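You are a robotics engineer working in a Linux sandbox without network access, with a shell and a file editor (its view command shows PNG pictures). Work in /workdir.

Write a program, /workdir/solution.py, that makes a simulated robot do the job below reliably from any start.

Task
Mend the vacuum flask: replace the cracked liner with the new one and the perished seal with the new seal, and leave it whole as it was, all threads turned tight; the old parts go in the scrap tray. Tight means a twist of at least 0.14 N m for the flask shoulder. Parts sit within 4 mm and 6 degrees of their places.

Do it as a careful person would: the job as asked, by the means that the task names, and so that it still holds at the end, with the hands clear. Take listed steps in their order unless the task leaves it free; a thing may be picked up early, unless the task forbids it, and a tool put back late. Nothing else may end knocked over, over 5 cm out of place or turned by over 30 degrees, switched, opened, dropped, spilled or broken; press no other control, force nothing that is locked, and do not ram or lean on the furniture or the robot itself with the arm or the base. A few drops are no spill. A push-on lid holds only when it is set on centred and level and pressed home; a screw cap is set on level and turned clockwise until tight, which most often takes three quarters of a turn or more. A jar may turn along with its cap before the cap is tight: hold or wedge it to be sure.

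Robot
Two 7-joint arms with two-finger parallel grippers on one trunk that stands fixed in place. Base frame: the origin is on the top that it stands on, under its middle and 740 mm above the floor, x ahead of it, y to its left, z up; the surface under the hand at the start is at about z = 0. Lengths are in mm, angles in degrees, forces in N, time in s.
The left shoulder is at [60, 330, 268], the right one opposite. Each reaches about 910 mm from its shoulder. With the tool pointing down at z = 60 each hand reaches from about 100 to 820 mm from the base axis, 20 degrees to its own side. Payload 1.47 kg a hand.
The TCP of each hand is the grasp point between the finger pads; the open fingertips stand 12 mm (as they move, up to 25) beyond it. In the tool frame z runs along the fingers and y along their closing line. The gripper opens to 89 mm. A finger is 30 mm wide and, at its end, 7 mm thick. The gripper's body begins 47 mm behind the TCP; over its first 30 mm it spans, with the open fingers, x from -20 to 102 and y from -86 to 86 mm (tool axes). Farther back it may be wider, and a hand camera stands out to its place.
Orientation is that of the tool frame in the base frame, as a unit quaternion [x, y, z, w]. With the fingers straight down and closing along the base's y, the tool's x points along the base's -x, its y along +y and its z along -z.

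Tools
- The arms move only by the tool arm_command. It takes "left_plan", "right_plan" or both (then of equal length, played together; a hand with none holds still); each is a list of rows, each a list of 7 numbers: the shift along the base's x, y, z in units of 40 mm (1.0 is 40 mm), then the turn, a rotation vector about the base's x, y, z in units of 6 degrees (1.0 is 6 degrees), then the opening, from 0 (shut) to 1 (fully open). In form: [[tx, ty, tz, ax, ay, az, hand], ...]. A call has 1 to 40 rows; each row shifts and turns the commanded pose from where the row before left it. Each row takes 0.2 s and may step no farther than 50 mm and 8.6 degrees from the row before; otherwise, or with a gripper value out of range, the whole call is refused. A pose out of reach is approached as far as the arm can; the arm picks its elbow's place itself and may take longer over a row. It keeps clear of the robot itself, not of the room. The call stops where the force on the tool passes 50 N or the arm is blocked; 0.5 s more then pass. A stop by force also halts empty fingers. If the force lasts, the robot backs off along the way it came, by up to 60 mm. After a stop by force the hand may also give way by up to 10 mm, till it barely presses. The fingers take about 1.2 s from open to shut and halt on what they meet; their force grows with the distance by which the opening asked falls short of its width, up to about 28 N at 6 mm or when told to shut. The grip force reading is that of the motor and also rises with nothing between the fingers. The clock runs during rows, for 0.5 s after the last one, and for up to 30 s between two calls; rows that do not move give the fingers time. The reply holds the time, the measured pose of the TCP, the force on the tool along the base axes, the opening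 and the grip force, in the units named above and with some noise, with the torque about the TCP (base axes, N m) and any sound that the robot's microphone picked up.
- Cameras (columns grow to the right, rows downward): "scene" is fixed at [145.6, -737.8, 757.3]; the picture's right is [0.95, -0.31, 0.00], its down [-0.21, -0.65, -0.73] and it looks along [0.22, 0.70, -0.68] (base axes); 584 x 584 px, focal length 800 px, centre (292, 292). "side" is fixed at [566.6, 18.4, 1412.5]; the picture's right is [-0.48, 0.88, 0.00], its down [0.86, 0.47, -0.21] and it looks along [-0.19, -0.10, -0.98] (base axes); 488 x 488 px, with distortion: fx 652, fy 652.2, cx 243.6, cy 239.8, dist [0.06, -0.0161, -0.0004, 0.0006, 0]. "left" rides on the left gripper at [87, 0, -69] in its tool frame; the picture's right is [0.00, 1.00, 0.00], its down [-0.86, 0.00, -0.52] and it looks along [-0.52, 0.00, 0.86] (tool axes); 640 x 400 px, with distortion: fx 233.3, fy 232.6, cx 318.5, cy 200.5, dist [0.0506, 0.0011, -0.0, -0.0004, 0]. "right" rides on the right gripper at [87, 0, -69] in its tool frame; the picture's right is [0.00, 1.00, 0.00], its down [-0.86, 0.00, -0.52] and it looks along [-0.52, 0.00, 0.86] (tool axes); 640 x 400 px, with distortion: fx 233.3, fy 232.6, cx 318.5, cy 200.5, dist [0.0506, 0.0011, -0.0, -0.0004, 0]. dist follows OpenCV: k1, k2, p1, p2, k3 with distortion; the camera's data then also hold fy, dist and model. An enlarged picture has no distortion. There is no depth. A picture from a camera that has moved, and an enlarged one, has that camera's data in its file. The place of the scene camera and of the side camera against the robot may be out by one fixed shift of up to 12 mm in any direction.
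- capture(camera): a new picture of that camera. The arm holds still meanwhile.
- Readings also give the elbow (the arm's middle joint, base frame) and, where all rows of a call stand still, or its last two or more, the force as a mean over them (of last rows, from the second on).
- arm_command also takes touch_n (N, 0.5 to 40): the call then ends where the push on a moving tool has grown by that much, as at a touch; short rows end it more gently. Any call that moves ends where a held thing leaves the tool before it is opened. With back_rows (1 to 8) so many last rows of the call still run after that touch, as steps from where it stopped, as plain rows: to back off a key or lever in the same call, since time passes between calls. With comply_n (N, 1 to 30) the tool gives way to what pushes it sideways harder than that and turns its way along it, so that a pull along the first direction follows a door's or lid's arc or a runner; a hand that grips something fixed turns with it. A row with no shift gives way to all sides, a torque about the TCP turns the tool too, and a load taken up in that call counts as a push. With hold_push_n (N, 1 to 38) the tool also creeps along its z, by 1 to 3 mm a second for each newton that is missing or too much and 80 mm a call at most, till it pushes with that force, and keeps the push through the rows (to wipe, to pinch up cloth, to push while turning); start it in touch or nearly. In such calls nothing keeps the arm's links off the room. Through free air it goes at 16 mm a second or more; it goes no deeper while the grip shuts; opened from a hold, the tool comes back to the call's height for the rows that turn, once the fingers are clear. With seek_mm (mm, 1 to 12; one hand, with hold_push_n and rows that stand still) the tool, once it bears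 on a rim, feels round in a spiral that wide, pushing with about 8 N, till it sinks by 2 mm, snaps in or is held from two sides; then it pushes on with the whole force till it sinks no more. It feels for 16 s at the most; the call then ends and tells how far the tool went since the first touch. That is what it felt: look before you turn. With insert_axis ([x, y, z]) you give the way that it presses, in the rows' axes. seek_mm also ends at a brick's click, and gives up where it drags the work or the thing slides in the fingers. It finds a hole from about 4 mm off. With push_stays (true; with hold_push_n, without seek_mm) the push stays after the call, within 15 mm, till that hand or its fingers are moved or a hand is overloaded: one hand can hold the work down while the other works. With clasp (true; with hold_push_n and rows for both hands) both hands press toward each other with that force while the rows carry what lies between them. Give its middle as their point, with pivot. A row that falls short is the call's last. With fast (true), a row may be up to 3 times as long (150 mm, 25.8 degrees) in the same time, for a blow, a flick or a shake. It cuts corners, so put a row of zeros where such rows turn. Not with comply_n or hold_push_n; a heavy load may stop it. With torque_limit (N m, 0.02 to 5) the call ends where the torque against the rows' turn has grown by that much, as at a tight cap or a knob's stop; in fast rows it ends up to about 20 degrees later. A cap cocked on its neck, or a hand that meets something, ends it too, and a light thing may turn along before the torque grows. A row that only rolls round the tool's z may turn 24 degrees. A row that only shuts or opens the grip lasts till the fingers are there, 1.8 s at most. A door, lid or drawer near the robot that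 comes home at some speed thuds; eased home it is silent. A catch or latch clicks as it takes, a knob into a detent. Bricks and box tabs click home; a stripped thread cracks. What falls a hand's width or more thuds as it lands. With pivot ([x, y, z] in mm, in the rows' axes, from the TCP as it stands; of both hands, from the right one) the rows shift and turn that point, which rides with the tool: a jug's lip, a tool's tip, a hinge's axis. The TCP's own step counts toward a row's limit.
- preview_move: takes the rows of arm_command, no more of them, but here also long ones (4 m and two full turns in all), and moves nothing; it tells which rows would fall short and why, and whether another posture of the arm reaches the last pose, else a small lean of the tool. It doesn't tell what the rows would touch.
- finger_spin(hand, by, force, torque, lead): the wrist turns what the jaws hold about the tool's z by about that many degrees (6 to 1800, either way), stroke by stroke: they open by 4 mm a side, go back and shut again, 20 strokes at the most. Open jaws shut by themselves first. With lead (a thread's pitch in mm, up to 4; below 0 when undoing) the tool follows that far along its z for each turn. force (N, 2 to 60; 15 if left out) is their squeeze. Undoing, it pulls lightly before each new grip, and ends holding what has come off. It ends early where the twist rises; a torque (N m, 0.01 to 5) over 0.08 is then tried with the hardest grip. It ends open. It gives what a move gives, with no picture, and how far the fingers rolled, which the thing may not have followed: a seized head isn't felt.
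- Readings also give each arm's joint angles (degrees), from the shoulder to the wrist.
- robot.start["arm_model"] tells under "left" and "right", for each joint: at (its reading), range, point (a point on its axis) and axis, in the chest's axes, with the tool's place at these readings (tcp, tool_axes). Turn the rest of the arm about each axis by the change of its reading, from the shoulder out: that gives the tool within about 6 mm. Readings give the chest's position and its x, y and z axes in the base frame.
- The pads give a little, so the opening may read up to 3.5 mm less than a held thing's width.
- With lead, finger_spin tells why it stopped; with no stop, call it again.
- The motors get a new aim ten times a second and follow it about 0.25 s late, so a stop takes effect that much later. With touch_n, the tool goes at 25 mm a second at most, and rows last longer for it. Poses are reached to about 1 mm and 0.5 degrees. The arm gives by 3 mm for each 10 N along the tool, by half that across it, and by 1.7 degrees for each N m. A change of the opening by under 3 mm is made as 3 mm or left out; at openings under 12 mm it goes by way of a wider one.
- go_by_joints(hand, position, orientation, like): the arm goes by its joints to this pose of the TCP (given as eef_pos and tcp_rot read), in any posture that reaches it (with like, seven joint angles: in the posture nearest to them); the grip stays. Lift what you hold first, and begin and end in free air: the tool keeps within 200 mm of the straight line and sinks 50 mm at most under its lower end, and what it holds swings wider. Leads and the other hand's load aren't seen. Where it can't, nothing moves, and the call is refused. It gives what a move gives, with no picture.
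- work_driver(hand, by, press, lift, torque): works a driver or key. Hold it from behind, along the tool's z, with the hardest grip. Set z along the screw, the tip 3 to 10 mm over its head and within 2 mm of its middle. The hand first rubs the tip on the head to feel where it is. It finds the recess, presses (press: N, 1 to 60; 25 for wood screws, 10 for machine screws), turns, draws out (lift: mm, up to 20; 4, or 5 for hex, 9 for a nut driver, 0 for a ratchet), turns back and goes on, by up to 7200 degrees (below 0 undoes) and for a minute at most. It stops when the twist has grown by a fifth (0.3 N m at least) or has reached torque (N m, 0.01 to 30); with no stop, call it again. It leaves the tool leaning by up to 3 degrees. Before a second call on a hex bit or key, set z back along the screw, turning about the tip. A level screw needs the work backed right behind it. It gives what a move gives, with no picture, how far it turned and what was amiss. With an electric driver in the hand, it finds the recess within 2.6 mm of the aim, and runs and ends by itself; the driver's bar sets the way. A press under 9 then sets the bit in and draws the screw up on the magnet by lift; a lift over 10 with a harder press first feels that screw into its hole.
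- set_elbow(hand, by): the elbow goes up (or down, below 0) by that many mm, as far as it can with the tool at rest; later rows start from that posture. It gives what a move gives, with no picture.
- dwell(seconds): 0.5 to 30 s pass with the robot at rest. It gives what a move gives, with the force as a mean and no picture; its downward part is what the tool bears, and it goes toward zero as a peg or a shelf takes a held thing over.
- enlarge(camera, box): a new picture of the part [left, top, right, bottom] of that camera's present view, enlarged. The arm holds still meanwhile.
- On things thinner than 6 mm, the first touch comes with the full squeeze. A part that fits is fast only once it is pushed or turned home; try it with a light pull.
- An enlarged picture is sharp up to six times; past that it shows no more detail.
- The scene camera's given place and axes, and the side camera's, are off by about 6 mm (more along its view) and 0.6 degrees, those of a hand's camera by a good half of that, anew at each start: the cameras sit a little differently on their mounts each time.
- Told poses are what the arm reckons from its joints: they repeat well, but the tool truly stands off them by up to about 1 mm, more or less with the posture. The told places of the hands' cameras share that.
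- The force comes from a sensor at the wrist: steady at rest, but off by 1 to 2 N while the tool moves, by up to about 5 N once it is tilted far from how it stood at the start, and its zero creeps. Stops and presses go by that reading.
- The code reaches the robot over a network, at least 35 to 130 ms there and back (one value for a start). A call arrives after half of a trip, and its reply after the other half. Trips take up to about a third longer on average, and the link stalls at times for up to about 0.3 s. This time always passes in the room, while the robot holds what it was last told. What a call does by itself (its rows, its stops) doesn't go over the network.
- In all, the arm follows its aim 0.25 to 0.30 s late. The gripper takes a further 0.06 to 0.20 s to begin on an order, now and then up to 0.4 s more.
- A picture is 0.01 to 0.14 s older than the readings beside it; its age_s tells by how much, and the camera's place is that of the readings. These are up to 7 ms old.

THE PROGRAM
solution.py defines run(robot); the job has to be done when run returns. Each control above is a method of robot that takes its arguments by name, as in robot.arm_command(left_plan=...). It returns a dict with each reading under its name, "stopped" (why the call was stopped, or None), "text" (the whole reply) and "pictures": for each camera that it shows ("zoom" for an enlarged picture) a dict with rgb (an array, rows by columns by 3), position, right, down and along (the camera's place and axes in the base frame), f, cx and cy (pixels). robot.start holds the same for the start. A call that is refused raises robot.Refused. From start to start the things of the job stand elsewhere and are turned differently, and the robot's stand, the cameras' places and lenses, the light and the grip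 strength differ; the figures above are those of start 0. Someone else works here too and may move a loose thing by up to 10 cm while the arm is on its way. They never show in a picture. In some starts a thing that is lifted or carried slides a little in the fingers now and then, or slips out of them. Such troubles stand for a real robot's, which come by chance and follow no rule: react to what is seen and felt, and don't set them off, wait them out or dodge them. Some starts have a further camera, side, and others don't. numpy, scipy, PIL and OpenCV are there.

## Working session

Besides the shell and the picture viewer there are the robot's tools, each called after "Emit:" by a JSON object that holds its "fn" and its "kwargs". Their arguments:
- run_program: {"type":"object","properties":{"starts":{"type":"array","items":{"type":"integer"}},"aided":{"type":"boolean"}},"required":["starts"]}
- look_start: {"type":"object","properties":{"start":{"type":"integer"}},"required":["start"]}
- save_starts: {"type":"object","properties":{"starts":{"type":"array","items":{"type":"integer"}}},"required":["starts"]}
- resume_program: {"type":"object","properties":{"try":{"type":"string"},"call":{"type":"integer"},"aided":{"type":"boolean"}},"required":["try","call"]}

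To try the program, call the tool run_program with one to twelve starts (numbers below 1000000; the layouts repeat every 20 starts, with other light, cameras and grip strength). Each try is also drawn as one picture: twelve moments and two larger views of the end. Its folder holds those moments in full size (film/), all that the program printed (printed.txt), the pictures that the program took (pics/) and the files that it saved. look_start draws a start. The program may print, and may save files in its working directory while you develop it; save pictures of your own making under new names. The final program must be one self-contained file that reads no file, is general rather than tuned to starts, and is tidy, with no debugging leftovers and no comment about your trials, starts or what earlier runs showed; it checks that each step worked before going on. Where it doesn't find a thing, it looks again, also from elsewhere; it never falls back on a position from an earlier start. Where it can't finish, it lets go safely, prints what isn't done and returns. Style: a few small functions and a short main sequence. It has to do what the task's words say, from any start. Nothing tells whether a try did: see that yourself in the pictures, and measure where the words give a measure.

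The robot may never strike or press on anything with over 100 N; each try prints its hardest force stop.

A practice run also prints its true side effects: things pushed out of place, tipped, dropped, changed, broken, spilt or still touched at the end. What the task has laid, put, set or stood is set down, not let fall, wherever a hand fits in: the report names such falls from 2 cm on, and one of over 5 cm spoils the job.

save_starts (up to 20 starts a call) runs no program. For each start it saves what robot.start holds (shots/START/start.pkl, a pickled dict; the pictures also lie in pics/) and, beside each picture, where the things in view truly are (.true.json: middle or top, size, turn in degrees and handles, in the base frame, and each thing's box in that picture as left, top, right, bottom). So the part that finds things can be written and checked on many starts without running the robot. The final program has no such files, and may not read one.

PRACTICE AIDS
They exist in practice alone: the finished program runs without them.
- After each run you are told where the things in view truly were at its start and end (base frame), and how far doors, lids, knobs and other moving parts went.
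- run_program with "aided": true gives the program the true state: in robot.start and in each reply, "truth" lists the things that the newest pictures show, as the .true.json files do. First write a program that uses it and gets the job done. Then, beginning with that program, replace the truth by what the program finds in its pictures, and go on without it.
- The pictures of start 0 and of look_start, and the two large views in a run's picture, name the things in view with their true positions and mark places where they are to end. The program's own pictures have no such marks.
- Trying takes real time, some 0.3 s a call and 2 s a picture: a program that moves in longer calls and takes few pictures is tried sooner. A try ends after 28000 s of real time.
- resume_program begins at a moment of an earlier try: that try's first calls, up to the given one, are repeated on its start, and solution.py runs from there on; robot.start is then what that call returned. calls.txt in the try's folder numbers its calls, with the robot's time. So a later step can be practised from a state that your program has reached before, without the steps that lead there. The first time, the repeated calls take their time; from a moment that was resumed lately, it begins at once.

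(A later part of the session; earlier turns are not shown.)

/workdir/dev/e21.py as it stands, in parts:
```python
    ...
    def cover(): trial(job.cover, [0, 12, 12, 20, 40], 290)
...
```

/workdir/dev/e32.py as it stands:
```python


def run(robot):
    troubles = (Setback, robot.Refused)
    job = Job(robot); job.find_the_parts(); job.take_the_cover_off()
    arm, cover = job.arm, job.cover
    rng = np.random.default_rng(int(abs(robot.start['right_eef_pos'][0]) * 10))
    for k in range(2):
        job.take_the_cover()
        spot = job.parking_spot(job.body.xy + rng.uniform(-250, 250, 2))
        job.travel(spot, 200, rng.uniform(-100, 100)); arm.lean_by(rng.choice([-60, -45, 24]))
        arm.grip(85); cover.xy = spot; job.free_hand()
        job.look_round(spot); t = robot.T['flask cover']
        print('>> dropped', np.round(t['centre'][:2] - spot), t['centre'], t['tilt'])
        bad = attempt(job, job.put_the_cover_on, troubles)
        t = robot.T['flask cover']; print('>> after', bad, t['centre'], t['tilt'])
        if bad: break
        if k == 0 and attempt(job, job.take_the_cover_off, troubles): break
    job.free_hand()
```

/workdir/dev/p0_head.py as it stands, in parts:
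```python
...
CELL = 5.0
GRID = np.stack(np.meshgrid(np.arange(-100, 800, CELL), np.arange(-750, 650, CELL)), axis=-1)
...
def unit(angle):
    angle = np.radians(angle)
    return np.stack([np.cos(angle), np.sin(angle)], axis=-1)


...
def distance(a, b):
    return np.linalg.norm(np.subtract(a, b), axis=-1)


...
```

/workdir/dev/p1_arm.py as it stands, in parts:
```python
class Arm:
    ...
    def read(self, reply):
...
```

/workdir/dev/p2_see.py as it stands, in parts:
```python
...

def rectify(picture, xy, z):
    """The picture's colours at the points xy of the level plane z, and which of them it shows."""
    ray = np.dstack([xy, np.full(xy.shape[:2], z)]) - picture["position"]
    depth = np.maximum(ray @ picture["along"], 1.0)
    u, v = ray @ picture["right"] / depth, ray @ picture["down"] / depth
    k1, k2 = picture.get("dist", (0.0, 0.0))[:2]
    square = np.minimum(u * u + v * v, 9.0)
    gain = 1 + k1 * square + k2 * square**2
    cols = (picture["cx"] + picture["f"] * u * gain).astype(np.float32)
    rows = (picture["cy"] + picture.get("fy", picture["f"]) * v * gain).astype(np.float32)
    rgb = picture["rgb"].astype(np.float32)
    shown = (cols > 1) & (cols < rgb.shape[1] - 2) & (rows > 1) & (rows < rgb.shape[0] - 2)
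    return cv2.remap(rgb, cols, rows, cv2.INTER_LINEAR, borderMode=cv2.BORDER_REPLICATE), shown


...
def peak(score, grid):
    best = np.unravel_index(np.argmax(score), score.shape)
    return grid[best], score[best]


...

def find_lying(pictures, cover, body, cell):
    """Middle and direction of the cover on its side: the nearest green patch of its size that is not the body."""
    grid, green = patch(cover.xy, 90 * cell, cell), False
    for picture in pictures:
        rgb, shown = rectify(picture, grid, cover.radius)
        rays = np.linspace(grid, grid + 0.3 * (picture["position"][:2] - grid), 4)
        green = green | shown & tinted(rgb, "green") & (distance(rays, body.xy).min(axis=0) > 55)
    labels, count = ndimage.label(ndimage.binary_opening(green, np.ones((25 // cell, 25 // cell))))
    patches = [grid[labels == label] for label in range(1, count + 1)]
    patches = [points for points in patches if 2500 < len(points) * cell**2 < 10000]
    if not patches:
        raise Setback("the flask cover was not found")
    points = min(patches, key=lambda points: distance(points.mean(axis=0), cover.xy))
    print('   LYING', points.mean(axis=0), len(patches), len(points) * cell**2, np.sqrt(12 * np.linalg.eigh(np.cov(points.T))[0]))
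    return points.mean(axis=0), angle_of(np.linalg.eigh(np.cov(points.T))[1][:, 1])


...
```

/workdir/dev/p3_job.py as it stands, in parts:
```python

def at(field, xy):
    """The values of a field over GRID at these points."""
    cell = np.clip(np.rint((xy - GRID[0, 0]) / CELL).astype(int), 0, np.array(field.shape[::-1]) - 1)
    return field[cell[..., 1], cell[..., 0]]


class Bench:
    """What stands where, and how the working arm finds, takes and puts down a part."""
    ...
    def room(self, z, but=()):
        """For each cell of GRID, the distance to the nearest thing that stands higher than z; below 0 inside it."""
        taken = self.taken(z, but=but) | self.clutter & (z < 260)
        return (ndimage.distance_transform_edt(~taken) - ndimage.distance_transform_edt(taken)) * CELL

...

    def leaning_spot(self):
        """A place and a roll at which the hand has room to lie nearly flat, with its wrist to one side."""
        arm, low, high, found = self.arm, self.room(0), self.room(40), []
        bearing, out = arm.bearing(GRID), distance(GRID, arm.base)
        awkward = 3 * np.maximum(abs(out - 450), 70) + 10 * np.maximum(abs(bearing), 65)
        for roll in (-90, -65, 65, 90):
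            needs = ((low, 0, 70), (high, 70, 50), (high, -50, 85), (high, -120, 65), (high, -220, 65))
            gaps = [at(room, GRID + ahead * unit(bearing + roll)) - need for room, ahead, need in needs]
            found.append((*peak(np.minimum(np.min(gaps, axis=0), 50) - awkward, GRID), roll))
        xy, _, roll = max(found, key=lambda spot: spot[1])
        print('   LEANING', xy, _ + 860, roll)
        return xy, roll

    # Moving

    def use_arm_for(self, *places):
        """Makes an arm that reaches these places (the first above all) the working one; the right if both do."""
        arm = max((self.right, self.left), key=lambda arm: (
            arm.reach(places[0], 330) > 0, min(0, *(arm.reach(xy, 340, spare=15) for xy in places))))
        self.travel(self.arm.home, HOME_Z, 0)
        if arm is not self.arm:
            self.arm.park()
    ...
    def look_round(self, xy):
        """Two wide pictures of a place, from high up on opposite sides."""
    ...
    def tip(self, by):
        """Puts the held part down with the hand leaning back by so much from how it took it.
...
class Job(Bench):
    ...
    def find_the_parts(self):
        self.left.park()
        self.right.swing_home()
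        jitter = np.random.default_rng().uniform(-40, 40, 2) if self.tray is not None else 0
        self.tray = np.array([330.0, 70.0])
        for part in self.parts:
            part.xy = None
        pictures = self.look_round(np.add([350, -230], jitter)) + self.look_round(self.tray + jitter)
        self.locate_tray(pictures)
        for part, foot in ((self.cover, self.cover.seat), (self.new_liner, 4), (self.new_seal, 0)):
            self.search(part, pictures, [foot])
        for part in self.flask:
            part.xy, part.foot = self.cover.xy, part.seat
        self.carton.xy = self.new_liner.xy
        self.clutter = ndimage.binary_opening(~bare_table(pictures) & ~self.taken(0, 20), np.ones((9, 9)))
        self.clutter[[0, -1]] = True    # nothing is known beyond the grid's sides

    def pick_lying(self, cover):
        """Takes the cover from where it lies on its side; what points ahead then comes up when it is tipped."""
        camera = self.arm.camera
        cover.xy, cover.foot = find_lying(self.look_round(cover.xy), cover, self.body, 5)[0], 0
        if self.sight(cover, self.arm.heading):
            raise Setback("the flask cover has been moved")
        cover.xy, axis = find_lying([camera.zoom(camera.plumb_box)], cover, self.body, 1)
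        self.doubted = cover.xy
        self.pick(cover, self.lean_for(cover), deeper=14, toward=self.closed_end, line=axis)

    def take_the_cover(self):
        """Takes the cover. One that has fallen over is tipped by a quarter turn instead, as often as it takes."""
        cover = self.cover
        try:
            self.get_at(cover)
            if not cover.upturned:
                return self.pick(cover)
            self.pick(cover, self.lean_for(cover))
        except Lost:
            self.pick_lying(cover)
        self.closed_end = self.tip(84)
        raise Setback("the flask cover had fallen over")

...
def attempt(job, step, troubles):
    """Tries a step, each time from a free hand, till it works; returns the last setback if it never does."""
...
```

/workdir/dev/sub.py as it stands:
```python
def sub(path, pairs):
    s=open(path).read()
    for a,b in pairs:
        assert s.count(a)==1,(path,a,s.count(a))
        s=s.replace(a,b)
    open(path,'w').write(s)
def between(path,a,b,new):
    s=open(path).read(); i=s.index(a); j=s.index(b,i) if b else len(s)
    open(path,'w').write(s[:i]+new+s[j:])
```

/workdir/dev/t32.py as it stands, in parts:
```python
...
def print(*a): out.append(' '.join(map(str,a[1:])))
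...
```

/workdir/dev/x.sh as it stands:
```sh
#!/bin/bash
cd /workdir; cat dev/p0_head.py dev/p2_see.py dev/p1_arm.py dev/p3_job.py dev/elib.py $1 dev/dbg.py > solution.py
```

Emit:
{"fn": "run_program", "kwargs": {"starts": [4,7,8,10,11,15,16,17], "aided": true}}

```text
start 4: the program ran to its end; ended at 1064 s after 528 calls; force stops 0; side effects: none; picture: runs/099_start4/film.png
truly, at the start (base frame, mm): flask body middle [282.0, 94.0, 68.0], turned -149.0 degrees; new liner middle [475.0, -156.0, 96.0], turned -82.0 degrees; new seal middle [188.0, -211.0, 6.0], turned -66.0 degrees; flask cover middle [304.0, 108.0, 207.0], turned -149.0 degrees; flask shoulder middle [304.0, 108.0, 166.0], turned -149.0 degrees; scrap tray top [333.0, 300.0, 4.0], turned 90.0 degrees; scrap tray middle [333.0, 300.0, 18.0], turned -90.0 degrees; flask leaflet middle [587.0, 203.0, 133.0], turned -93.0 degrees; liner carton middle [475.0, -156.0, 25.0], turned -82.0 degrees
truly, at the end (base frame, mm): flask body middle [282.0, 94.0, 68.0], turned -149.0 degrees; new liner middle [475.0, -156.0, 96.0], turned -82.0 degrees; new seal middle [188.0, -211.0, 6.0], turned -66.0 degrees; pouring ring middle [304.0, 108.0, 211.0], turned -149.0 degrees; cork stopper middle [304.0, 108.0, 207.0], turned -149.0 degrees; flask cover middle [485.0, -329.0, 36.0], turned 8.0 degrees; flask shoulder middle [304.0, 108.0, 166.0], turned -149.0 degrees; scrap tray top [333.0, 300.0, 4.0], turned 90.0 degrees; spares carton middle [634.0, -430.0, 60.0], turned -86.0 degrees; liner carton middle [475.0, -156.0, 25.0], turned -82.0 degrees
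>> dropped [  20. -126.] [325.0, -226.0, 36.0] 180
Setback: the flask cover had fallen over.
Setback: the fingers met something at the flask cover.
Setback: the fingers met something at the flask cover.
Setback: the flask cover had fallen over.
Setback: the flask cover had fallen over.
Setback: the fingers met something at the flask cover.
Setback: the flask cover had fallen over.
Setback: the flask cover had fallen over.
Setback: the flask cover had fallen over.
Setback: the flask cover is not in the hand.
Setback: the flask cover had fallen over.
Setback: the flask cover had fallen over.
>> after the flask cover had fallen over [492.0, -317.0, 29.0] 90

start 7: the program ran to its end; ended at 368 s after 187 calls; force stops 0; side effects: none; picture: runs/099_start7/film.png
truly, at the start (base frame, mm): flask body middle [258.0, -64.0, 68.0], turned -69.0 degrees; new liner middle [497.0, -381.0, 96.0], turned -103.0 degrees; new seal middle [424.0, -229.0, 6.0], turned 75.0 degrees; flask cover middle [249.0, -40.0, 207.0], turned -69.0 degrees; flask shoulder middle [249.0, -40.0, 166.0], turned -69.0 degrees; scrap tray top [383.0, 150.0, 4.0], turned 90.0 degrees; scrap tray middle [383.0, 150.0, 18.0], turned -90.0 degrees; flask leaflet middle [634.0, -16.0, 133.0], turned -83.0 degrees
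truly, at the end (base frame, mm): flask body middle [257.0, -64.0, 68.0], turned -69.0 degrees; new liner middle [497.0, -381.0, 96.0], turned -103.0 degrees; new seal middle [424.0, -229.0, 6.0], turned 75.0 degrees; pouring ring middle [248.0, -40.0, 211.0], turned -69.0 degrees; cork stopper middle [249.0, -40.0, 207.0], turned -69.0 degrees; flask cover middle [395.0, -47.0, 36.0], turned 174.0 degrees; flask shoulder middle [248.0, -40.0, 166.0], turned -69.0 degrees; scrap tray top [383.0, 150.0, 4.0], turned 90.0 degrees; flask leaflet middle [634.0, -16.0, 133.0], turned -83.0 degrees; scrap tray middle [383.0, 150.0, 18.0], turned -90.0 degrees; liner carton middle [497.0, -381.0, 25.0], turned -103.0 degrees
>> dropped [-103.  -59.] [337.0, -159.0, 29.0] 90
Setback: the flask cover had fallen over.
>> after None [249.0, -40.0, 207.0] 0
!! Trace er()
    ~~~~~~~~~~~~~~~~~~^^
  File "solution.py", line 955, in take_the_cover
    return self.pick(cover)
           ~~~~~~~~~^^^^^^^
  File "solution.py", line 788, in pick
    self.straddle(part, part.foot + part.hang - deeper + (3 if lean else 0), **heading)
    ~~~~~~~~~~~~~^^^^^^^^^^^^^^^^^^^^^^^^^^^^^^^^^^^^^^^^^^^^^^^^^^^^^^^^^^^^^^^^^^^^^^
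  File "solution.py", line 742, in straddle
    raise Setback(f"the {part.name} has been moved")
<run_path>.Setback: the flask cover has been moved

start 8: the program ran to its end; ended at 729 s after 395 calls; force stops 0; side effects: none; picture: runs/099_start8/film.png
truly, at the start (base frame, mm): flask body middle [356.0, 4.0, 68.0], turned -145.0 degrees; new liner middle [368.0, -280.0, 96.0], turned -68.0 degrees; new seal middle [426.0, -170.0, 6.0], turned -54.0 degrees; flask cover middle [377.0, 18.0, 207.0], turned -145.0 degrees; flask shoulder middle [377.0, 18.0, 166.0], turned -145.0 degrees; scrap tray top [383.0, 250.0, 4.0], turned 90.0 degrees; scrap tray middle [383.0, 250.0, 18.0], turned -90.0 degrees
truly, at the end (base frame, mm): flask body middle [356.0, 4.0, 68.0], turned -145.0 degrees; new liner middle [368.0, -280.0, 96.0], turned -68.0 degrees; new seal middle [426.0, -170.0, 6.0], turned -54.0 degrees; pouring ring middle [377.0, 18.0, 211.0], turned -145.0 degrees; cork stopper middle [377.0, 18.0, 207.0], turned -145.0 degrees; flask cover middle [127.0, -252.0, 29.0], turned -128.0 degrees; flask shoulder middle [377.0, 18.0, 166.0], turned -145.0 degrees; scrap tray top [383.0, 250.0, 4.0], turned 90.0 degrees; liner carton middle [368.0, -280.0, 25.0], turned -68.0 degrees
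>> dropped [ -26. -313.] [144.0, -263.0, 29.0] 90
Setback: the fingers met something at the flask cover.
Setback: the flask cover is not in the hand.
Setback: the flask cover is not in the hand.
Setback: the flask cover is not in the hand.
Setback: the flask cover is not in the hand.
Setback: the flask cover is not in the hand.
Setback: the flask cover is not in the hand.
Setback: the flask cover is not in the hand.
Setback: the flask cover is not in the hand.
Setback: the flask cover is not in the hand.
Setback: the flask cover is not in the hand.
Setback: the flask cover is not in the hand.
>> after the flask cover is not in the hand [128.0, -253.0, 29.0] 90

start 10: the program ran to its end; ended at 780 s after 388 calls; force stops 0; side effects: none; picture: runs/099_start10/film.png
truly, at the start (base frame, mm): flask body middle [315.0, 77.0, 68.0], turned -48.0 degrees; new liner middle [474.0, -163.0, 96.0], turned -120.0 degrees; new seal middle [476.0, 110.0, 6.0], turned -42.0 degrees; flask cover middle [298.0, 96.0, 207.0], turned -48.0 degrees; flask shoulder middle [298.0, 96.0, 166.0], turned -48.0 degrees; scrap tray top [383.0, 350.0, 4.0], turned 90.0 degrees; scrap tray middle [383.0, 350.0, 18.0], turned -90.0 degrees; liner carton middle [474.0, -163.0, 25.0], turned -120.0 degrees; flask leaflet middle [635.0, 298.0, 133.0], turned -85.0 degrees
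truly, at the end (base frame, mm): flask body middle [314.0, 80.0, 68.0], turned -47.0 degrees; new liner middle [474.0, -163.0, 96.0], turned -120.0 degrees; new seal middle [476.0, 110.0, 6.0], turned -42.0 degrees; flask cover middle [297.0, 99.0, 207.0], turned 38.0 degrees; flask shoulder middle [297.0, 98.0, 166.0], turned -47.0 degrees; scrap tray top [383.0, 350.0, 4.0], turned 90.0 degrees
>> dropped [ 43. -82.] [348.0, -192.0, 29.0] 90
Setback: the flask cover had fallen over.
Setback: the fingers met something at the flask cover.
Setback: the fingers met something at the flask cover.
Setback: the flask cover had fallen over.
>> after None [298.0, 97.0, 207.0] 0
>> dropped [-308.  -13.] [-3.0, -123.0, 29.0] 90
Setback: the flask cover had fallen over.
Setback: the fingers met something at the flask cover.
>> after None [297.0, 99.0, 207.0] 0

start 11: the program ran to its end; ended at 636 s after 343 calls; force stops 0; side effects: none; picture: runs/099_start11/film.png
truly, at the start (base frame, mm): flask body middle [386.0, -223.0, 68.0], turned -94.0 degrees; new liner middle [519.0, -374.0, 96.0], turned -52.0 degrees; new seal middle [393.0, -413.0, 6.0], turned -67.0 degrees; flask cover middle [387.0, -198.0, 207.0], turned -94.0 degrees; flask shoulder middle [387.0, -198.0, 166.0], turned -94.0 degrees; scrap tray top [383.0, 150.0, 4.0], turned 90.0 degrees; scrap tray middle [383.0, 150.0, 18.0], turned -90.0 degrees; liner carton middle [519.0, -374.0, 25.0], turned -52.0 degrees
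truly, at the end (base frame, mm): flask body middle [387.0, -224.0, 68.0], turned -91.0 degrees; new liner middle [519.0, -374.0, 96.0], turned -52.0 degrees; new seal middle [393.0, -413.0, 6.0], turned -67.0 degrees; flask cover middle [387.0, -198.0, 207.0], turned 165.0 degrees; flask shoulder middle [388.0, -198.0, 166.0], turned -91.0 degrees; scrap tray top [383.0, 150.0, 4.0], turned 90.0 degrees; liner carton middle [519.0, -374.0, 25.0], turned -52.0 degrees
>> dropped [  -8. -123.] [262.0, -148.0, 36.0] 180
Setback: the flask cover had fallen over.
Setback: the flask cover had fallen over.
>> after None [388.0, -198.0, 207.0] 0
>> dropped [-52.  83.] [208.0, 53.0, 36.0] 0
>> after None [387.0, -198.0, 207.0] 0

start 15: the program ran to its end; ended at 848 s after 474 calls; force stops 0; side effects: none; picture: runs/099_start15/film.png
truly, at the start (base frame, mm): flask body middle [273.0, -32.0, 68.0], turned -65.0 degrees; new liner middle [420.0, -300.0, 96.0], turned -127.0 degrees; new seal middle [315.0, -181.0, 6.0], turned -11.0 degrees; flask cover middle [262.0, -9.0, 207.0], turned -65.0 degrees; flask shoulder middle [262.0, -9.0, 166.0], turned -65.0 degrees; scrap tray top [383.0, 250.0, 4.0], turned 90.0 degrees; liner carton middle [420.0, -300.0, 25.0], turned -127.0 degrees
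truly, at the end (base frame, mm): flask body middle [273.0, -29.0, 68.0], turned -60.0 degrees; new liner middle [420.0, -300.0, 96.0], turned -127.0 degrees; new seal middle [315.0, -181.0, 6.0], turned -11.0 degrees; pouring ring middle [260.0, -7.0, 211.0], turned -60.0 degrees; cork stopper middle [260.0, -7.0, 207.0], turned -60.0 degrees; flask cover middle [14.0, -223.0, 29.0], turned -149.0 degrees; flask shoulder middle [261.0, -7.0, 166.0], turned -60.0 degrees; scrap tray top [383.0, 250.0, 4.0], turned 90.0 degrees; scrap tray middle [383.0, 250.0, 18.0], turned -90.0 degrees
>> dropped [-115.  -81.] [340.0, -26.0, 36.0] 180
Setback: the flask cover had fallen over.
Setback: the flask cover had fallen over.
>> after None [261.0, -6.0, 207.0] 0
>> dropped [-431.  -93.] [14.0, -223.0, 29.0] 90
Setback: the flask cover was not found.
Setback: the left arm does not reach [915.  10.].
Setback: the left arm does not reach [915.  10.].
Setback: the left arm does not reach [915.  10.].
Setback: the left arm does not reach [915.  10.].
Setback: the left arm does not reach [915.  10.].
Setback: the left arm does not reach [915.  10.].
Setback: the left arm does not reach [915.  10.].
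Setback: the left arm does not reach [915.  10.].
Setback: the left arm does not reach [915.  10.].
Setback: the left arm does not reach [915.  10.].
Setback: the left arm does not reach [915.  10.].
>> after the left arm does not reach [915.  10.] [14.0, -223.0, 29.0] 90

start 16: the program ran to its end; ended at 437 s after 225 calls; force stops 0; side effects: none; picture: runs/099_start16/film.png
truly, at the start (base frame, mm): flask body middle [303.0, -57.0, 68.0], turned -105.0 degrees; new liner middle [546.0, -155.0, 96.0], turned -89.0 degrees; new seal middle [408.0, -263.0, 6.0], turned -164.0 degrees; flask cover middle [309.0, -33.0, 207.0], turned -105.0 degrees; flask shoulder middle [309.0, -33.0, 166.0], turned -105.0 degrees; scrap tray top [383.0, 250.0, 4.0], turned 90.0 degrees; liner carton middle [546.0, -155.0, 25.0], turned -89.0 degrees
truly, at the end (base frame, mm): flask body middle [303.0, -57.0, 68.0], turned -105.0 degrees; new liner middle [546.0, -155.0, 96.0], turned -89.0 degrees; new seal middle [408.0, -263.0, 6.0], turned -164.0 degrees; pouring ring middle [309.0, -32.0, 211.0], turned -105.0 degrees; cork stopper middle [309.0, -33.0, 207.0], turned -105.0 degrees; flask cover middle [455.0, -447.0, 36.0], turned 73.0 degrees; flask shoulder middle [309.0, -33.0, 166.0], turned -105.0 degrees; scrap tray top [383.0, 250.0, 4.0], turned 90.0 degrees; liner carton middle [546.0, -155.0, 25.0], turned -89.0 degrees; spares carton middle [683.0, -480.0, 60.0], turned -86.0 degrees
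>> dropped [ 31. 100.] [166.0, 135.0, 36.0] 180
Setback: the flask cover had fallen over.
Setback: the flask cover had fallen over.
>> after None [310.0, -33.0, 207.0] 0
!! Trace er()
    ~~~~~~~~~~~~~~~~~~^^
  File "solution.py", line 955, in take_the_cover
    return self.pick(cover)
           ~~~~~~~~~^^^^^^^
  File "solution.py", line 788, in pick
    self.straddle(part, part.foot + part.hang - deeper + (3 if lean else 0), **heading)
    ~~~~~~~~~~~~~^^^^^^^^^^^^^^^^^^^^^^^^^^^^^^^^^^^^^^^^^^^^^^^^^^^^^^^^^^^^^^^^^^^^^^
  File "solution.py", line 742, in straddle
    raise Setback(f"the {part.name} has been moved")
<run_path>.Setback: the flask cover has been moved

start 17: the program ran to its end; ended at 765 s after 387 calls; force stops 0; side effects: none; picture: runs/099_start17/film.png
truly, at the start (base frame, mm): flask body middle [274.0, 14.0, 68.0], turned -154.0 degrees; new liner middle [439.0, -234.0, 96.0], turned -73.0 degrees; new seal middle [230.0, -160.0, 6.0], turned 77.0 degrees; flask cover middle [297.0, 25.0, 207.0], turned -154.0 degrees; flask shoulder middle [297.0, 25.0, 166.0], turned -154.0 degrees; scrap tray top [333.0, 250.0, 4.0], turned 90.0 degrees; scrap tray middle [333.0, 250.0, 18.0], turned -90.0 degrees; flask leaflet middle [574.0, 108.0, 133.0], turned -92.0 degrees
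truly, at the end (base frame, mm): flask body middle [274.0, 14.0, 68.0], turned -154.0 degrees; new liner middle [439.0, -234.0, 96.0], turned -73.0 degrees; new seal middle [230.0, -160.0, 6.0], turned 77.0 degrees; flask cover middle [297.0, 26.0, 207.0], turned 72.0 degrees; flask shoulder middle [297.0, 25.0, 166.0], turned -154.0 degrees; scrap tray top [333.0, 250.0, 4.0], turned 90.0 degrees
>> dropped [ -10. -122.] [430.0, -527.0, 36.0] 180
Setback: the flask cover had fallen over.
Setback: the flask cover had fallen over.
>> after None [297.0, 25.0, 207.0] 0
>> dropped [107. -67.] [492.0, -467.0, 36.0] 180
Setback: the flask cover had fallen over.
Setback: the flask cover had fallen over.
>> after None [297.0, 26.0, 207.0] 0
```

```bash
cd /workdir; for s in 4 10; do echo "== $s"; grep -E "LEANING|GAP|Setback|T flask cover|BUMP|T spares|T liner c|touch_n': (3.0.* g=0|1.5)" runs/099_start$s/log.txt | grep -v SIGHT | sed -E "s/ F=.*//; s/^ +//; s/\{'touch_n': ...\}//; s/flask cover//; s/ \[[-0-9.]+, [0-9.]+\]$//; s/\.0//g; s/, /,/g; s/^[0-9]+ +[0-9.]+ r [0-9]+ //; s/(\.[0-9])[0-9]+/\1/; s/Setback: the/!/" | cut -c1-50 | sed -n 10,62p | tr '\n' '|'; echo; done
```

```text
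== 4
T  [325,-226,36] yaw 98 tilt 180|GAP  49 24 103 283| p=[322.3,-224.3,50.1] h=-70|LEANING [ 485. -330.] 3.8 65| p=[485.3,-330,34.3] h=65| p=[486,-330.3,32.4] h=65| p=[485.6,-330.2,22.3] h=65|!  had fallen over.|T  [491,-318,29] yaw 154 tilt 90|GAP  10 24 78 427| p=[484.1,-321.4,63.4] h=10|BUMP  27.4|! fingers met something at the .|T  [491,-319,29] yaw 149 tilt 90|GAP  14 24 78 427|BUMP  34.9|! fingers met something at the .|T  [492,-326,29] yaw 150 tilt 90|GAP  10 24 71 428| p=[489.8,-327.5,35] h=-120|LEANING [ 485. -330.] 3.8 65| p=[485,-329.9,41.6] h=65| p=[484.7,-329.6,29.2] h=65|!  had fallen over.|T  [486,-328,36] yaw 41 tilt 180|GAP  20 24 76 425| p=[486.8,-327.1,51.3] h=-130|LEANING [ 485. -330.] 3.8 65| p=[485.3,-329.5,34] h=65| p=[485.3,-329.1,32.4] h=65| p=[485.2,-330.3,22.2] h=65|!  had fallen over.|T  [491,-316,29] yaw 154 tilt 90|GAP  5 24 78 427| p=[485.3,-321.3,91.7] h=60|BUMP  55.7|! fingers met something at the .|GAP  15 24 78 427| p=[488.5,-316.7,35] h=-120|LEANING [ 485. -330.] 3.8 65| p=[484.7,-329.9,40.9] h=65| p=[484.9,-330.1,29.2] h=65|!  had fallen over.|T  [486,-327,36] yaw 54 tilt 180|GAP  20 24 76 425| p=[486.5,-325.4,51] h=-130|LEANING [ 485. -330.] 3.8 65| p=[485.2,-330.2,34.1] h=65| p=[484.8,-329.6,32.9] h=65| p=[485.7,-329.6,21.9] h=65|!  had fallen over.|T  [490,-317,29] yaw -25 tilt 90|GAP  15 24 78 427|
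== 10
T  [348,-192,29] yaw -166 tilt 90|GAP  14 24 68 322| p=[349.1,-185.4,35.2] h=-80|LEANING [ 550. -275.] -0.7 65| p=[550.1,-275.2,99.7] h=72| p=[550.1,-275.6,99.4] h=72|!  had fallen over.|T  [540,-299,29] yaw -18 tilt 90|GAP  25 24 81 484| p=[541.6,-298.8,98.8] h=70|BUMP  62.8|! fingers met something at the .|T spares carton [686,-380,60] yaw -87 tilt 0|GAP  15 24 81 484| p=[540,-297.1,99.3] h=10|BUMP  63.3|! fingers met something at the .|GAP  20 24 81 484| p=[543.5,-293.2,35.6] h=-120|LEANING [ 550. -275.] -0.7 65| p=[550,-274.8,31.3] h=72| p=[549.8,-275.2,30.9] h=72|!  had fallen over.|T  [550,-273,36] yaw 173 tilt 0|T spares carton [689,-381,60] yaw -87 tilt 0|GAP  35 0 78 492| p=[548.3,-273,46.8] h=-80|T  [216,122,325] yaw -127 tilt 0|T  [381,71,324] yaw 53 tilt 0| p=[298.4,96.7,205.5] h=160|T  [298,97,207] yaw 53 tilt 0|GAP  138 0 -92 489| p=[297.4,97.4,218] h=60| p=[304.8,-108.9,35.5] h=40|T  [304,-109,36] yaw 33 tilt 0|GAP  50 0 115 329| p=[302.8,-108.9,46.8] h=40|T  [-3,-123,29] yaw 135 tilt 90|GAP  5 24 55 214| p=[-2.1,-126.4,34.7] h=40|LEANING [ 550. -275.] -0.7 65| p=[550.1,-275.2,43.1] h=72| p=[549.5,-274.8,31.1] h=72|!  had fallen over.|T  [556,-259,36] yaw 151 tilt 0|GAP  29 0 68 500| p=[555.1,-258.2,54.4] h=-10|BUMP  7.4|! fingers met something at the .|GAP  30 0 68 500| p=[555,-257.5,46.7] h=-90|T  [216,124,325] yaw -140 tilt 0|T  [378,72,325] yaw 40 tilt 0|
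```

View /workdir/runs/099_start4/film.png

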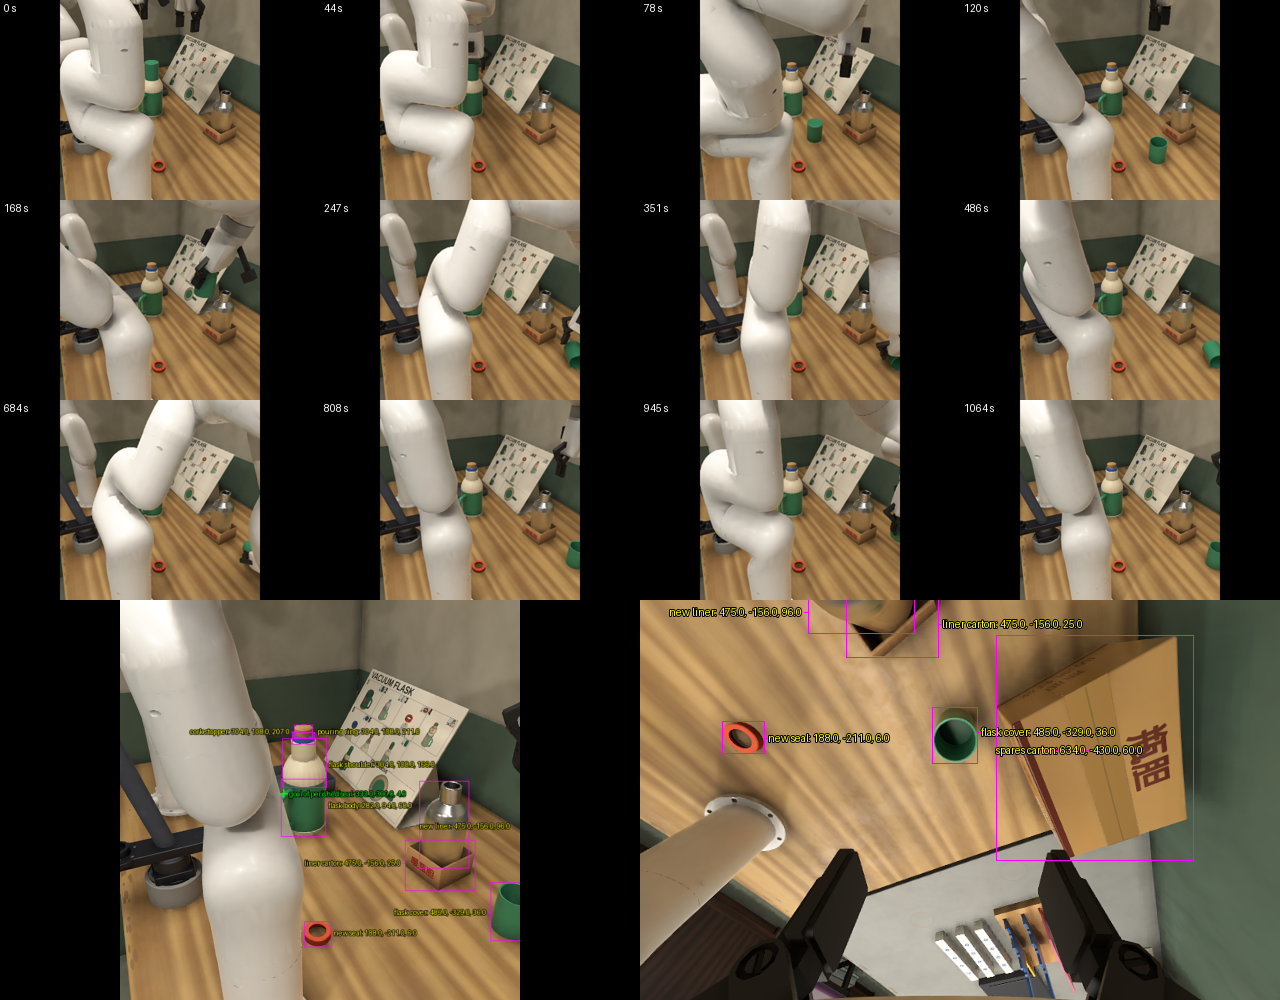

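```bash
cd /workdir && python - <<'EOF'
import sys; sys.path.insert(0,'dev')
from sub import sub
s=open('dev/p3_job.py').read()
a=s.index('    def leaning_spot'); b=s.index('    # Moving')
s=s[:a]+'''    def leaning_spot(self):
        """A place and a roll at which the hand has room to lie nearly flat, with its wrist to one side."""
        arm, low, high, found = self.arm, self.room(0), self.room(40), []
        bearing, out = arm.bearing(GRID), distance(GRID, arm.base)
        awkward = 3 * np.maximum(abs(out - 425), 95) + 10 * np.maximum(abs(bearing), 65)
        awkward += sum(100 * (distance(GRID, place) < 80) for place, _ in self.bumps)
        needs = ((low, 0, 85), (high, 110, 50), (high, -50, 90), (high, -120, 65), (high, -210, 55))
        for roll in (-90, -70, -50, 50, 70, 90):
            gaps = [at(room, GRID + ahead * unit(bearing + roll)) - need for room, ahead, need in needs]
            found.append((*peak(np.minimum(np.min(gaps, axis=0), 50) - awkward, GRID), roll))
        xy, _, roll = max(found, key=lambda spot: spot[1])
        print('   LEANING', xy, _ + 935, roll)
        return xy, roll

'''+s[b:]
open('dev/p3_job.py','w').write(s)
sub('dev/p3_job.py',[
('''find_lying(self.look_round(cover.xy), cover, self.body, 5)[0], 0''','''find_lying(self.look_round(cover.xy), cover, self.body, self.clutter, 5)[0], 0'''),
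('''cover, self.body, 1)''','''cover, self.body, self.clutter, 1)'''),
('self.tip(84)','self.tip(78)'),
('''def at(field, xy):
    """The values of a field over GRID at these points."""
    cell = np.clip(np.rint((xy - GRID[0, 0]) / CELL).astype(int), 0, np.array(field.shape[::-1]) - 1)
    return field[cell[..., 1], cell[..., 0]]


''',''),
('''        self.clutter[[0, -1]] = True    # nothing is known beyond the grid's sides
''','''        self.clutter[[0, -1]] = self.clutter[:, [0, -1]] = True     # nothing is known beyond the grid
'''),
])
sub('dev/p2_see.py',[
('''def rectify(''','''def at(field, xy):
    """The values of a field over GRID at these points."""
    cell = np.clip(np.rint((xy - GRID[0, 0]) / CELL).astype(int), 0, np.array(field.shape[::-1]) - 1)
    return field[cell[..., 1], cell[..., 0]]


def rectify('''),
('def find_lying(pictures, cover, body, cell):','def find_lying(pictures, cover, body, clutter, cell):'),
('''if 2500 < len(points) * cell**2 < 10000]''','''if 2500 < len(points) * cell**2 < 10000 and at(clutter, points).mean() < 0.5]'''),
])
s=open('dev/e32.py').read()
s=s.replace("        job.take_the_cover()\n","        if attempt(job, job.take_the_cover, troubles): break\n").replace("*10))","*10)+1)").replace("* 10))","* 10) + 1)")
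open('dev/e32.py','w').write(s)
EOF
grep -n "rng = " dev/e32.py; dev/x.sh dev/e32.py
```

```text
7:    rng = np.random.default_rng(int(abs(robot.start['right_eef_pos'][0]) * 10) + 1)
```

Emit:
{"fn": "run_program", "kwargs": {"starts": [4,10,15,18,0,2,6,14], "aided": true}}

```text
start 4: the program ran to its end; ended at 1015 s after 558 calls; force stops 0; side effects: none; picture: runs/100_start4/film.png
truly, at the start (base frame, mm): flask body middle [282.0, 94.0, 68.0], turned -149.0 degrees; new liner middle [475.0, -156.0, 96.0], turned -82.0 degrees; new seal middle [188.0, -211.0, 6.0], turned -66.0 degrees; flask cover middle [304.0, 108.0, 207.0], turned -149.0 degrees; flask shoulder middle [304.0, 108.0, 166.0], turned -149.0 degrees; scrap tray top [333.0, 300.0, 4.0], turned 90.0 degrees; scrap tray middle [333.0, 300.0, 18.0], turned -90.0 degrees; flask leaflet middle [587.0, 203.0, 133.0], turned -93.0 degrees; liner carton middle [475.0, -156.0, 25.0], turned -82.0 degrees
truly, at the end (base frame, mm): flask body middle [284.0, 93.0, 68.0], turned -145.0 degrees; new liner middle [475.0, -156.0, 96.0], turned -82.0 degrees; new seal middle [188.0, -211.0, 6.0], turned -66.0 degrees; flask cover middle [305.0, 107.0, 207.0], turned -178.0 degrees; flask shoulder middle [305.0, 108.0, 166.0], turned -145.0 degrees; scrap tray top [333.0, 300.0, 4.0], turned 90.0 degrees; scrap tray middle [333.0, 300.0, 18.0], turned -90.0 degrees
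>> dropped [ 180. -387.] [485.0, -487.0, 29.0] 90
Setback: the flask cover had fallen over.
Setback: the flask cover had fallen over.
Setback: the flask cover had fallen over.
>> after None [304.0, 107.0, 207.0] 0
>> dropped [-129.  390.] [176.0, 290.0, 29.0] 90
Setback: the right arm does not reach [162. 295.].
Setback: the flask cover had fallen over.
Setback: the flask cover had fallen over.
Setback: the flask cover had fallen over.
>> after None [305.0, 107.0, 207.0] 0

start 10: the program ran to its end; ended at 1064 s after 544 calls; force stops 0; side effects: none; picture: runs/100_start10/film.png
truly, at the start (base frame, mm): flask body middle [315.0, 77.0, 68.0], turned -48.0 degrees; new liner middle [474.0, -163.0, 96.0], turned -120.0 degrees; new seal middle [476.0, 110.0, 6.0], turned -42.0 degrees; flask cover middle [298.0, 96.0, 207.0], turned -48.0 degrees; flask shoulder middle [298.0, 96.0, 166.0], turned -48.0 degrees; scrap tray top [383.0, 350.0, 4.0], turned 90.0 degrees; scrap tray middle [383.0, 350.0, 18.0], turned -90.0 degrees; liner carton middle [474.0, -163.0, 25.0], turned -120.0 degrees; flask leaflet middle [635.0, 298.0, 133.0], turned -85.0 degrees
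truly, at the end (base frame, mm): flask body middle [316.0, 81.0, 68.0], turned -43.0 degrees; new liner middle [474.0, -163.0, 96.0], turned -120.0 degrees; new seal middle [476.0, 110.0, 6.0], turned -42.0 degrees; flask cover middle [299.0, 98.0, 207.0], turned -157.0 degrees; flask shoulder middle [298.0, 99.0, 166.0], turned -43.0 degrees; scrap tray top [383.0, 350.0, 4.0], turned 90.0 degrees
>> dropped [  77. -109.] [387.0, -219.0, 36.0] 180
Setback: the flask cover had fallen over.
Setback: the flask cover had fallen over.
>> after None [299.0, 96.0, 207.0] 0
>> dropped [-123. -100.] [27.0, -145.0, 29.0] 90
Setback: the flask cover had fallen over.
Setback: the flask cover had fallen over.
Setback: the right hand was held up on its way (stopped in row 5 (right hand): the held thing left the tool; the commanded pose is now the measured one).
Setback: the flask cover had fallen over.
Setback: the flask cover had fallen over.
Setback: the flask cover has been moved.
>> after None [299.0, 98.0, 207.0] 0

start 15: the program ran to its end; ended at 770 s after 390 calls; force stops 0; side effects: none; picture: runs/100_start15/film.png
truly, at the start (base frame, mm): flask body middle [273.0, -32.0, 68.0], turned -65.0 degrees; new liner middle [420.0, -300.0, 96.0], turned -127.0 degrees; new seal middle [315.0, -181.0, 6.0], turned -11.0 degrees; flask cover middle [262.0, -9.0, 207.0], turned -65.0 degrees; flask shoulder middle [262.0, -9.0, 166.0], turned -65.0 degrees; scrap tray top [383.0, 250.0, 4.0], turned 90.0 degrees; liner carton middle [420.0, -300.0, 25.0], turned -127.0 degrees
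truly, at the end (base frame, mm): flask body middle [272.0, -32.0, 68.0], turned -65.0 degrees; new liner middle [420.0, -300.0, 96.0], turned -127.0 degrees; new seal middle [315.0, -181.0, 6.0], turned -11.0 degrees; pouring ring middle [261.0, -8.0, 211.0], turned -65.0 degrees; cork stopper middle [262.0, -9.0, 207.0], turned -65.0 degrees; flask cover middle [538.0, -143.0, 29.0], turned 113.0 degrees; flask shoulder middle [262.0, -9.0, 166.0], turned -65.0 degrees; scrap tray top [383.0, 250.0, 4.0], turned 90.0 degrees; liner carton middle [420.0, -300.0, 25.0], turned -127.0 degrees; flask leaflet middle [662.0, 105.0, 133.0], turned -91.0 degrees
Setback: the flask cover has been moved.
>> dropped [-54.  77.] [401.0, -13.0, 29.0] 90
Setback: the flask cover had fallen over.
Setback: the flask cover had fallen over.
Setback: the right hand was held up on its way (stopped in row 9 (right hand): the held thing left the tool; the commanded pose is now the measured one).
Setback: the flask cover had fallen over.
>> after None [261.0, -8.0, 207.0] 0
!! Trace z, high)], roll, step=20 if self.held else 40)
    ~~~~~~~~~^^^^^^^^^^^^^^^^^^^^^^^^^^^^^^^^^^^^^^^^^^^^^^^^^^^^^^^^^^^^^
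  File "solution.py", line 503, in cross
    self.go(stop[:2], stop[2], self.roll + (roll - self.roll) / stages, step)
    ~~~~~~~^^^^^^^^^^^^^^^^^^^^^^^^^^^^^^^^^^^^^^^^^^^^^^^^^^^^^^^^^^^^^^^^^^
  File "solution.py", line 416, in go
    raise Setback(f"the {self.side} hand was held up on its way ({stopped})")
<run_path>.Setback: the right hand was held up on its way (None)

start 18: the program ran to its end; ended at 909 s after 462 calls; force stops 0; side effects: none; picture: runs/100_start18/film.png
truly, at the start (base frame, mm): flask body middle [360.0, -105.0, 68.0], turned -89.0 degrees; new liner middle [510.0, -203.0, 96.0], turned -65.0 degrees; new seal middle [415.0, -320.0, 6.0], turned -124.0 degrees; flask cover middle [359.0, -79.0, 207.0], turned -89.0 degrees; flask shoulder middle [359.0, -79.0, 166.0], turned -89.0 degrees; scrap tray top [383.0, 250.0, 4.0], turned 90.0 degrees
truly, at the end (base frame, mm): flask body middle [362.0, -105.0, 68.0], turned -84.0 degrees; new liner middle [510.0, -203.0, 96.0], turned -65.0 degrees; new seal middle [415.0, -320.0, 6.0], turned -124.0 degrees; flask cover middle [359.0, -80.0, 207.0], turned 34.0 degrees; flask shoulder middle [360.0, -80.0, 166.0], turned -84.0 degrees; scrap tray top [383.0, 250.0, 4.0], turned 90.0 degrees; liner carton middle [510.0, -203.0, 25.0], turned -65.0 degrees
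>> dropped [126. -22.] [286.0, -37.0, 36.0] 180
Setback: the flask cover had fallen over.
Setback: the flask cover had fallen over.
>> after None [360.0, -80.0, 207.0] 0
>> dropped [  3. -62.] [543.0, -432.0, 36.0] 0
Setback: the fingers met something at the flask cover.
Setback: the fingers met something at the flask cover.
Setback: the fingers met something at the flask cover.
Setback: the fingers met something at the flask cover.
Setback: the fingers met something at the flask cover.
Setback: the fingers met something at the flask cover.
Setback: the right hand was held up on its way (stopped in row 8 (right hand): the held thing left the tool; the commanded pose is now the measured one).
>> after None [359.0, -80.0, 207.0] 0

start 0: the program ran to its end; ended at 665 s after 339 calls; force stops 0; side effects: none; picture: runs/100_start0/film.png
truly, at the start (base frame, mm): flask body middle [357.0, -154.0, 68.0], turned -68.0 degrees; new liner middle [419.0, -347.0, 96.0], turned -122.0 degrees; new seal middle [169.0, -246.0, 6.0], turned 30.0 degrees; flask cover middle [348.0, -131.0, 207.0], turned -68.0 degrees; flask shoulder middle [348.0, -131.0, 166.0], turned -68.0 degrees; scrap tray top [383.0, 150.0, 4.0], turned 90.0 degrees; scrap tray middle [383.0, 150.0, 18.0], turned -90.0 degrees; flask leaflet middle [637.0, 69.0, 133.0], turned -84.0 degrees; liner carton middle [419.0, -347.0, 25.0], turned -122.0 degrees
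truly, at the end (base frame, mm): flask body middle [360.0, -152.0, 68.0], turned -65.0 degrees; new liner middle [419.0, -347.0, 96.0], turned -122.0 degrees; new seal middle [169.0, -246.0, 6.0], turned 30.0 degrees; flask cover middle [350.0, -129.0, 207.0], turned -124.0 degrees; flask shoulder middle [350.0, -129.0, 166.0], turned -65.0 degrees; scrap tray top [383.0, 150.0, 4.0], turned 90.0 degrees; liner carton middle [419.0, -347.0, 25.0], turned -122.0 degrees
>> dropped [-64.  58.] [536.0, -202.0, 29.0] 90
Setback: the flask cover had fallen over.
Setback: the flask cover had fallen over.
Setback: the flask cover had fallen over.
>> after None [350.0, -130.0, 207.0] 0
>> dropped [49. 23.] [649.0, -237.0, 36.0] 0
>> after None [350.0, -129.0, 207.0] 0

start 2: the program ran to its end; ended at 548 s after 275 calls; force stops 0; side effects: none; picture: runs/100_start2/film.png
truly, at the start (base frame, mm): flask body middle [181.0, 50.0, 68.0], turned -130.0 degrees; new liner middle [327.0, -299.0, 96.0], turned -99.0 degrees; new seal middle [323.0, 84.0, 6.0], turned 155.0 degrees; flask cover middle [198.0, 70.0, 207.0], turned -130.0 degrees; flask shoulder middle [198.0, 70.0, 166.0], turned -130.0 degrees; scrap tray top [283.0, 250.0, 4.0], turned 90.0 degrees; scrap tray middle [283.0, 250.0, 18.0], turned -90.0 degrees
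truly, at the end (base frame, mm): flask body middle [184.0, 50.0, 68.0], turned -128.0 degrees; new liner middle [327.0, -299.0, 96.0], turned -99.0 degrees; new seal middle [323.0, 84.0, 6.0], turned 155.0 degrees; flask cover middle [199.0, 69.0, 207.0], turned -144.0 degrees; flask shoulder middle [199.0, 70.0, 166.0], turned -128.0 degrees; scrap tray top [283.0, 250.0, 4.0], turned 90.0 degrees
>> dropped [-206.    2.] [104.0, -108.0, 36.0] 0
>> after None [199.0, 70.0, 207.0] 0
>> dropped [61.  3.] [381.0, -102.0, 29.0] 90
Setback: the flask cover had fallen over.
>> after None [199.0, 69.0, 207.0] 0

start 6: the program ran to its end; ended at 709 s after 393 calls; force stops 0; side effects: none; picture: runs/100_start6/film.png
truly, at the start (base frame, mm): flask body middle [232.0, 93.0, 68.0], turned -106.0 degrees; new liner middle [332.0, -186.0, 96.0], turned -92.0 degrees; new seal middle [325.0, -58.0, 6.0], turned 18.0 degrees; flask cover middle [239.0, 117.0, 207.0], turned -106.0 degrees; flask shoulder middle [239.0, 117.0, 166.0], turned -106.0 degrees; scrap tray top [333.0, 350.0, 4.0], turned 90.0 degrees
truly, at the end (base frame, mm): flask body middle [232.0, 93.0, 68.0], turned -106.0 degrees; new liner middle [330.0, -187.0, 96.0], turned -91.0 degrees; new seal middle [325.0, -58.0, 6.0], turned 18.0 degrees; pouring ring middle [239.0, 117.0, 211.0], turned -106.0 degrees; cork stopper middle [239.0, 117.0, 207.0], turned -106.0 degrees; flask cover middle [424.0, -145.0, 29.0], turned 30.0 degrees; flask shoulder middle [239.0, 117.0, 166.0], turned -106.0 degrees; scrap tray top [333.0, 350.0, 4.0], turned 90.0 degrees; liner carton middle [330.0, -186.0, 25.0], turned -91.0 degrees; spares carton middle [633.0, -380.0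, 60.0], turned -86.0 degrees
>> dropped [ -29. -153.] [406.0, -133.0, 29.0] 90
Setback: the fingers met something at the flask cover.
Setback: the flask cover is not in the hand.
Setback: the flask cover is not in the hand.
Setback: the flask cover is not in the hand.
Setback: the flask cover is not in the hand.
Setback: the flask cover is not in the hand.
Setback: the flask cover is not in the hand.
Setback: the flask cover is not in the hand.
Setback: the flask cover is not in the hand.
Setback: the flask cover is not in the hand.
Setback: the flask cover is not in the hand.
Setback: the fingers met something at the flask cover.
>> after the fingers met something at the flask cover [426.0, -145.0, 29.0] 90

start 14: the program ran to its end; ended at 926 s after 490 calls; force stops 0; side effects: none; picture: runs/100_start14/film.png
truly, at the start (base frame, mm): flask body middle [395.0, -136.0, 68.0], turned -39.0 degrees; new liner middle [391.0, -330.0, 96.0], turned -80.0 degrees; new seal middle [233.0, -150.0, 6.0], turned -101.0 degrees; flask cover middle [375.0, -120.0, 207.0], turned -39.0 degrees; flask shoulder middle [375.0, -120.0, 166.0], turned -39.0 degrees; scrap tray top [333.0, 200.0, 4.0], turned 90.0 degrees; flask leaflet middle [560.0, 206.0, 133.0], turned -90.0 degrees; scrap tray middle [333.0, 200.0, 18.0], turned -90.0 degrees; liner carton middle [391.0, -330.0, 25.0], turned -80.0 degrees
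truly, at the end (base frame, mm): flask body middle [393.0, -131.0, 68.0], turned -37.0 degrees; new liner middle [391.0, -330.0, 96.0], turned -80.0 degrees; new seal middle [233.0, -150.0, 6.0], turned -101.0 degrees; flask cover middle [373.0, -115.0, 207.0], turned -83.0 degrees; flask shoulder middle [373.0, -115.0, 166.0], turned -37.0 degrees; scrap tray top [333.0, 200.0, 4.0], turned 90.0 degrees; liner carton middle [391.0, -330.0, 25.0], turned -80.0 degrees
Setback: the flask cover has been moved.
>> dropped [ -88. -103.] [257.0, -603.0, 36.0] 180
Setback: the flask cover had fallen over.
Setback: the flask cover had fallen over.
>> after None [375.0, -118.0, 207.0] 0
>> dropped [-104. -272.] [451.0, -492.0, 29.0] 90
Setback: the flask cover had fallen over.
Setback: the flask cover had fallen over.
Setback: the flask cover had fallen over.
>> after None [373.0, -115.0, 207.0] 0
```

```bash
cd /workdir; cat dev/e24.py; grep -n -A4 "left the tool" runs/093_start180/log.txt | cut -c1-150
```

```text
def run(robot):
    job, troubles = Job(robot), (Setback, robot.Refused)
    seal = job.new_seal
    def spoil():
        job.use_arm_for(seal.xy, job.body.xy); job.get_at(seal)
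        if not seal.upturned: job.turn_over(seal)
        robot.capture(camera=job.arm.side); print('>>', job.arm.side, 'tilt', robot.T['new seal']['tilt'])
    steps = [job.find_the_parts, job.take_the_cover_off, job.unscrew_the_shoulder, job.scrap_the_seal,
             job.scrap_the_liner, job.fit_the_liner, spoil, job.fit_the_seal, job.screw_the_shoulder_on, job.put_the_cover_on]
    for step in steps:
        print('STEP', step.__name__)
        if attempt(job, step, troubles):
            print('Not done', step.__name__); break
    attempt(job, job.free_hand, troubles)
314: 225  462.7 r 17  p=[320.4, -469.3, 300.7] h=18 F=[0.0, -0.1, 0.4] M=[0.02, -0.04, 0.01] w=28.0 g=0.1 j=[-2, -21, -12, 124, -17, 97, -30] STOP sto
315-      NOTE ['heard: thud']
316:Setback: the right hand was held up on its way (stopped in row 14 (right hand): the held thing left the tool; the commanded pose is now the measur
317- 226  463.6 r 1  p=[320.5, -469.1, 300.3] h=18 F=[0.13, 0.3, 0.18] M=[-0.01, 0.01, 0.01] w=0.0 g=19.6 j=[-2, -21, -12, 124, -17, 97, -30]
318- 227  465.2 r 3  p=[320.5, -469.1, 300.3] h=18 F=[0.15, 0.3, 0.16] M=[-0.04, -0.03, 0.03] w=16.0 g=0.1 j=[-2, -21, -12, 124, -17, 97, -30]
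319- 228  466.4 r 3  p=[320.5, -469.1, 300.3] h=18 F=[0.1, 0.2, 0.2] M=[-0.01, -0.01, 0.02] w=16.0 g=0.1 j=[-2, -21, -12, 124, -17, 97, -30]
320- 229  468.7 r 8  p=[339.7, -199.1, 300.6] h=25 F=[0.1, 0.0, 0.3] M=[0.01, -0.03, 0.02] w=16.0 g=0.2 j=[13, -12, 11, 116, 2, 100, -2]
```

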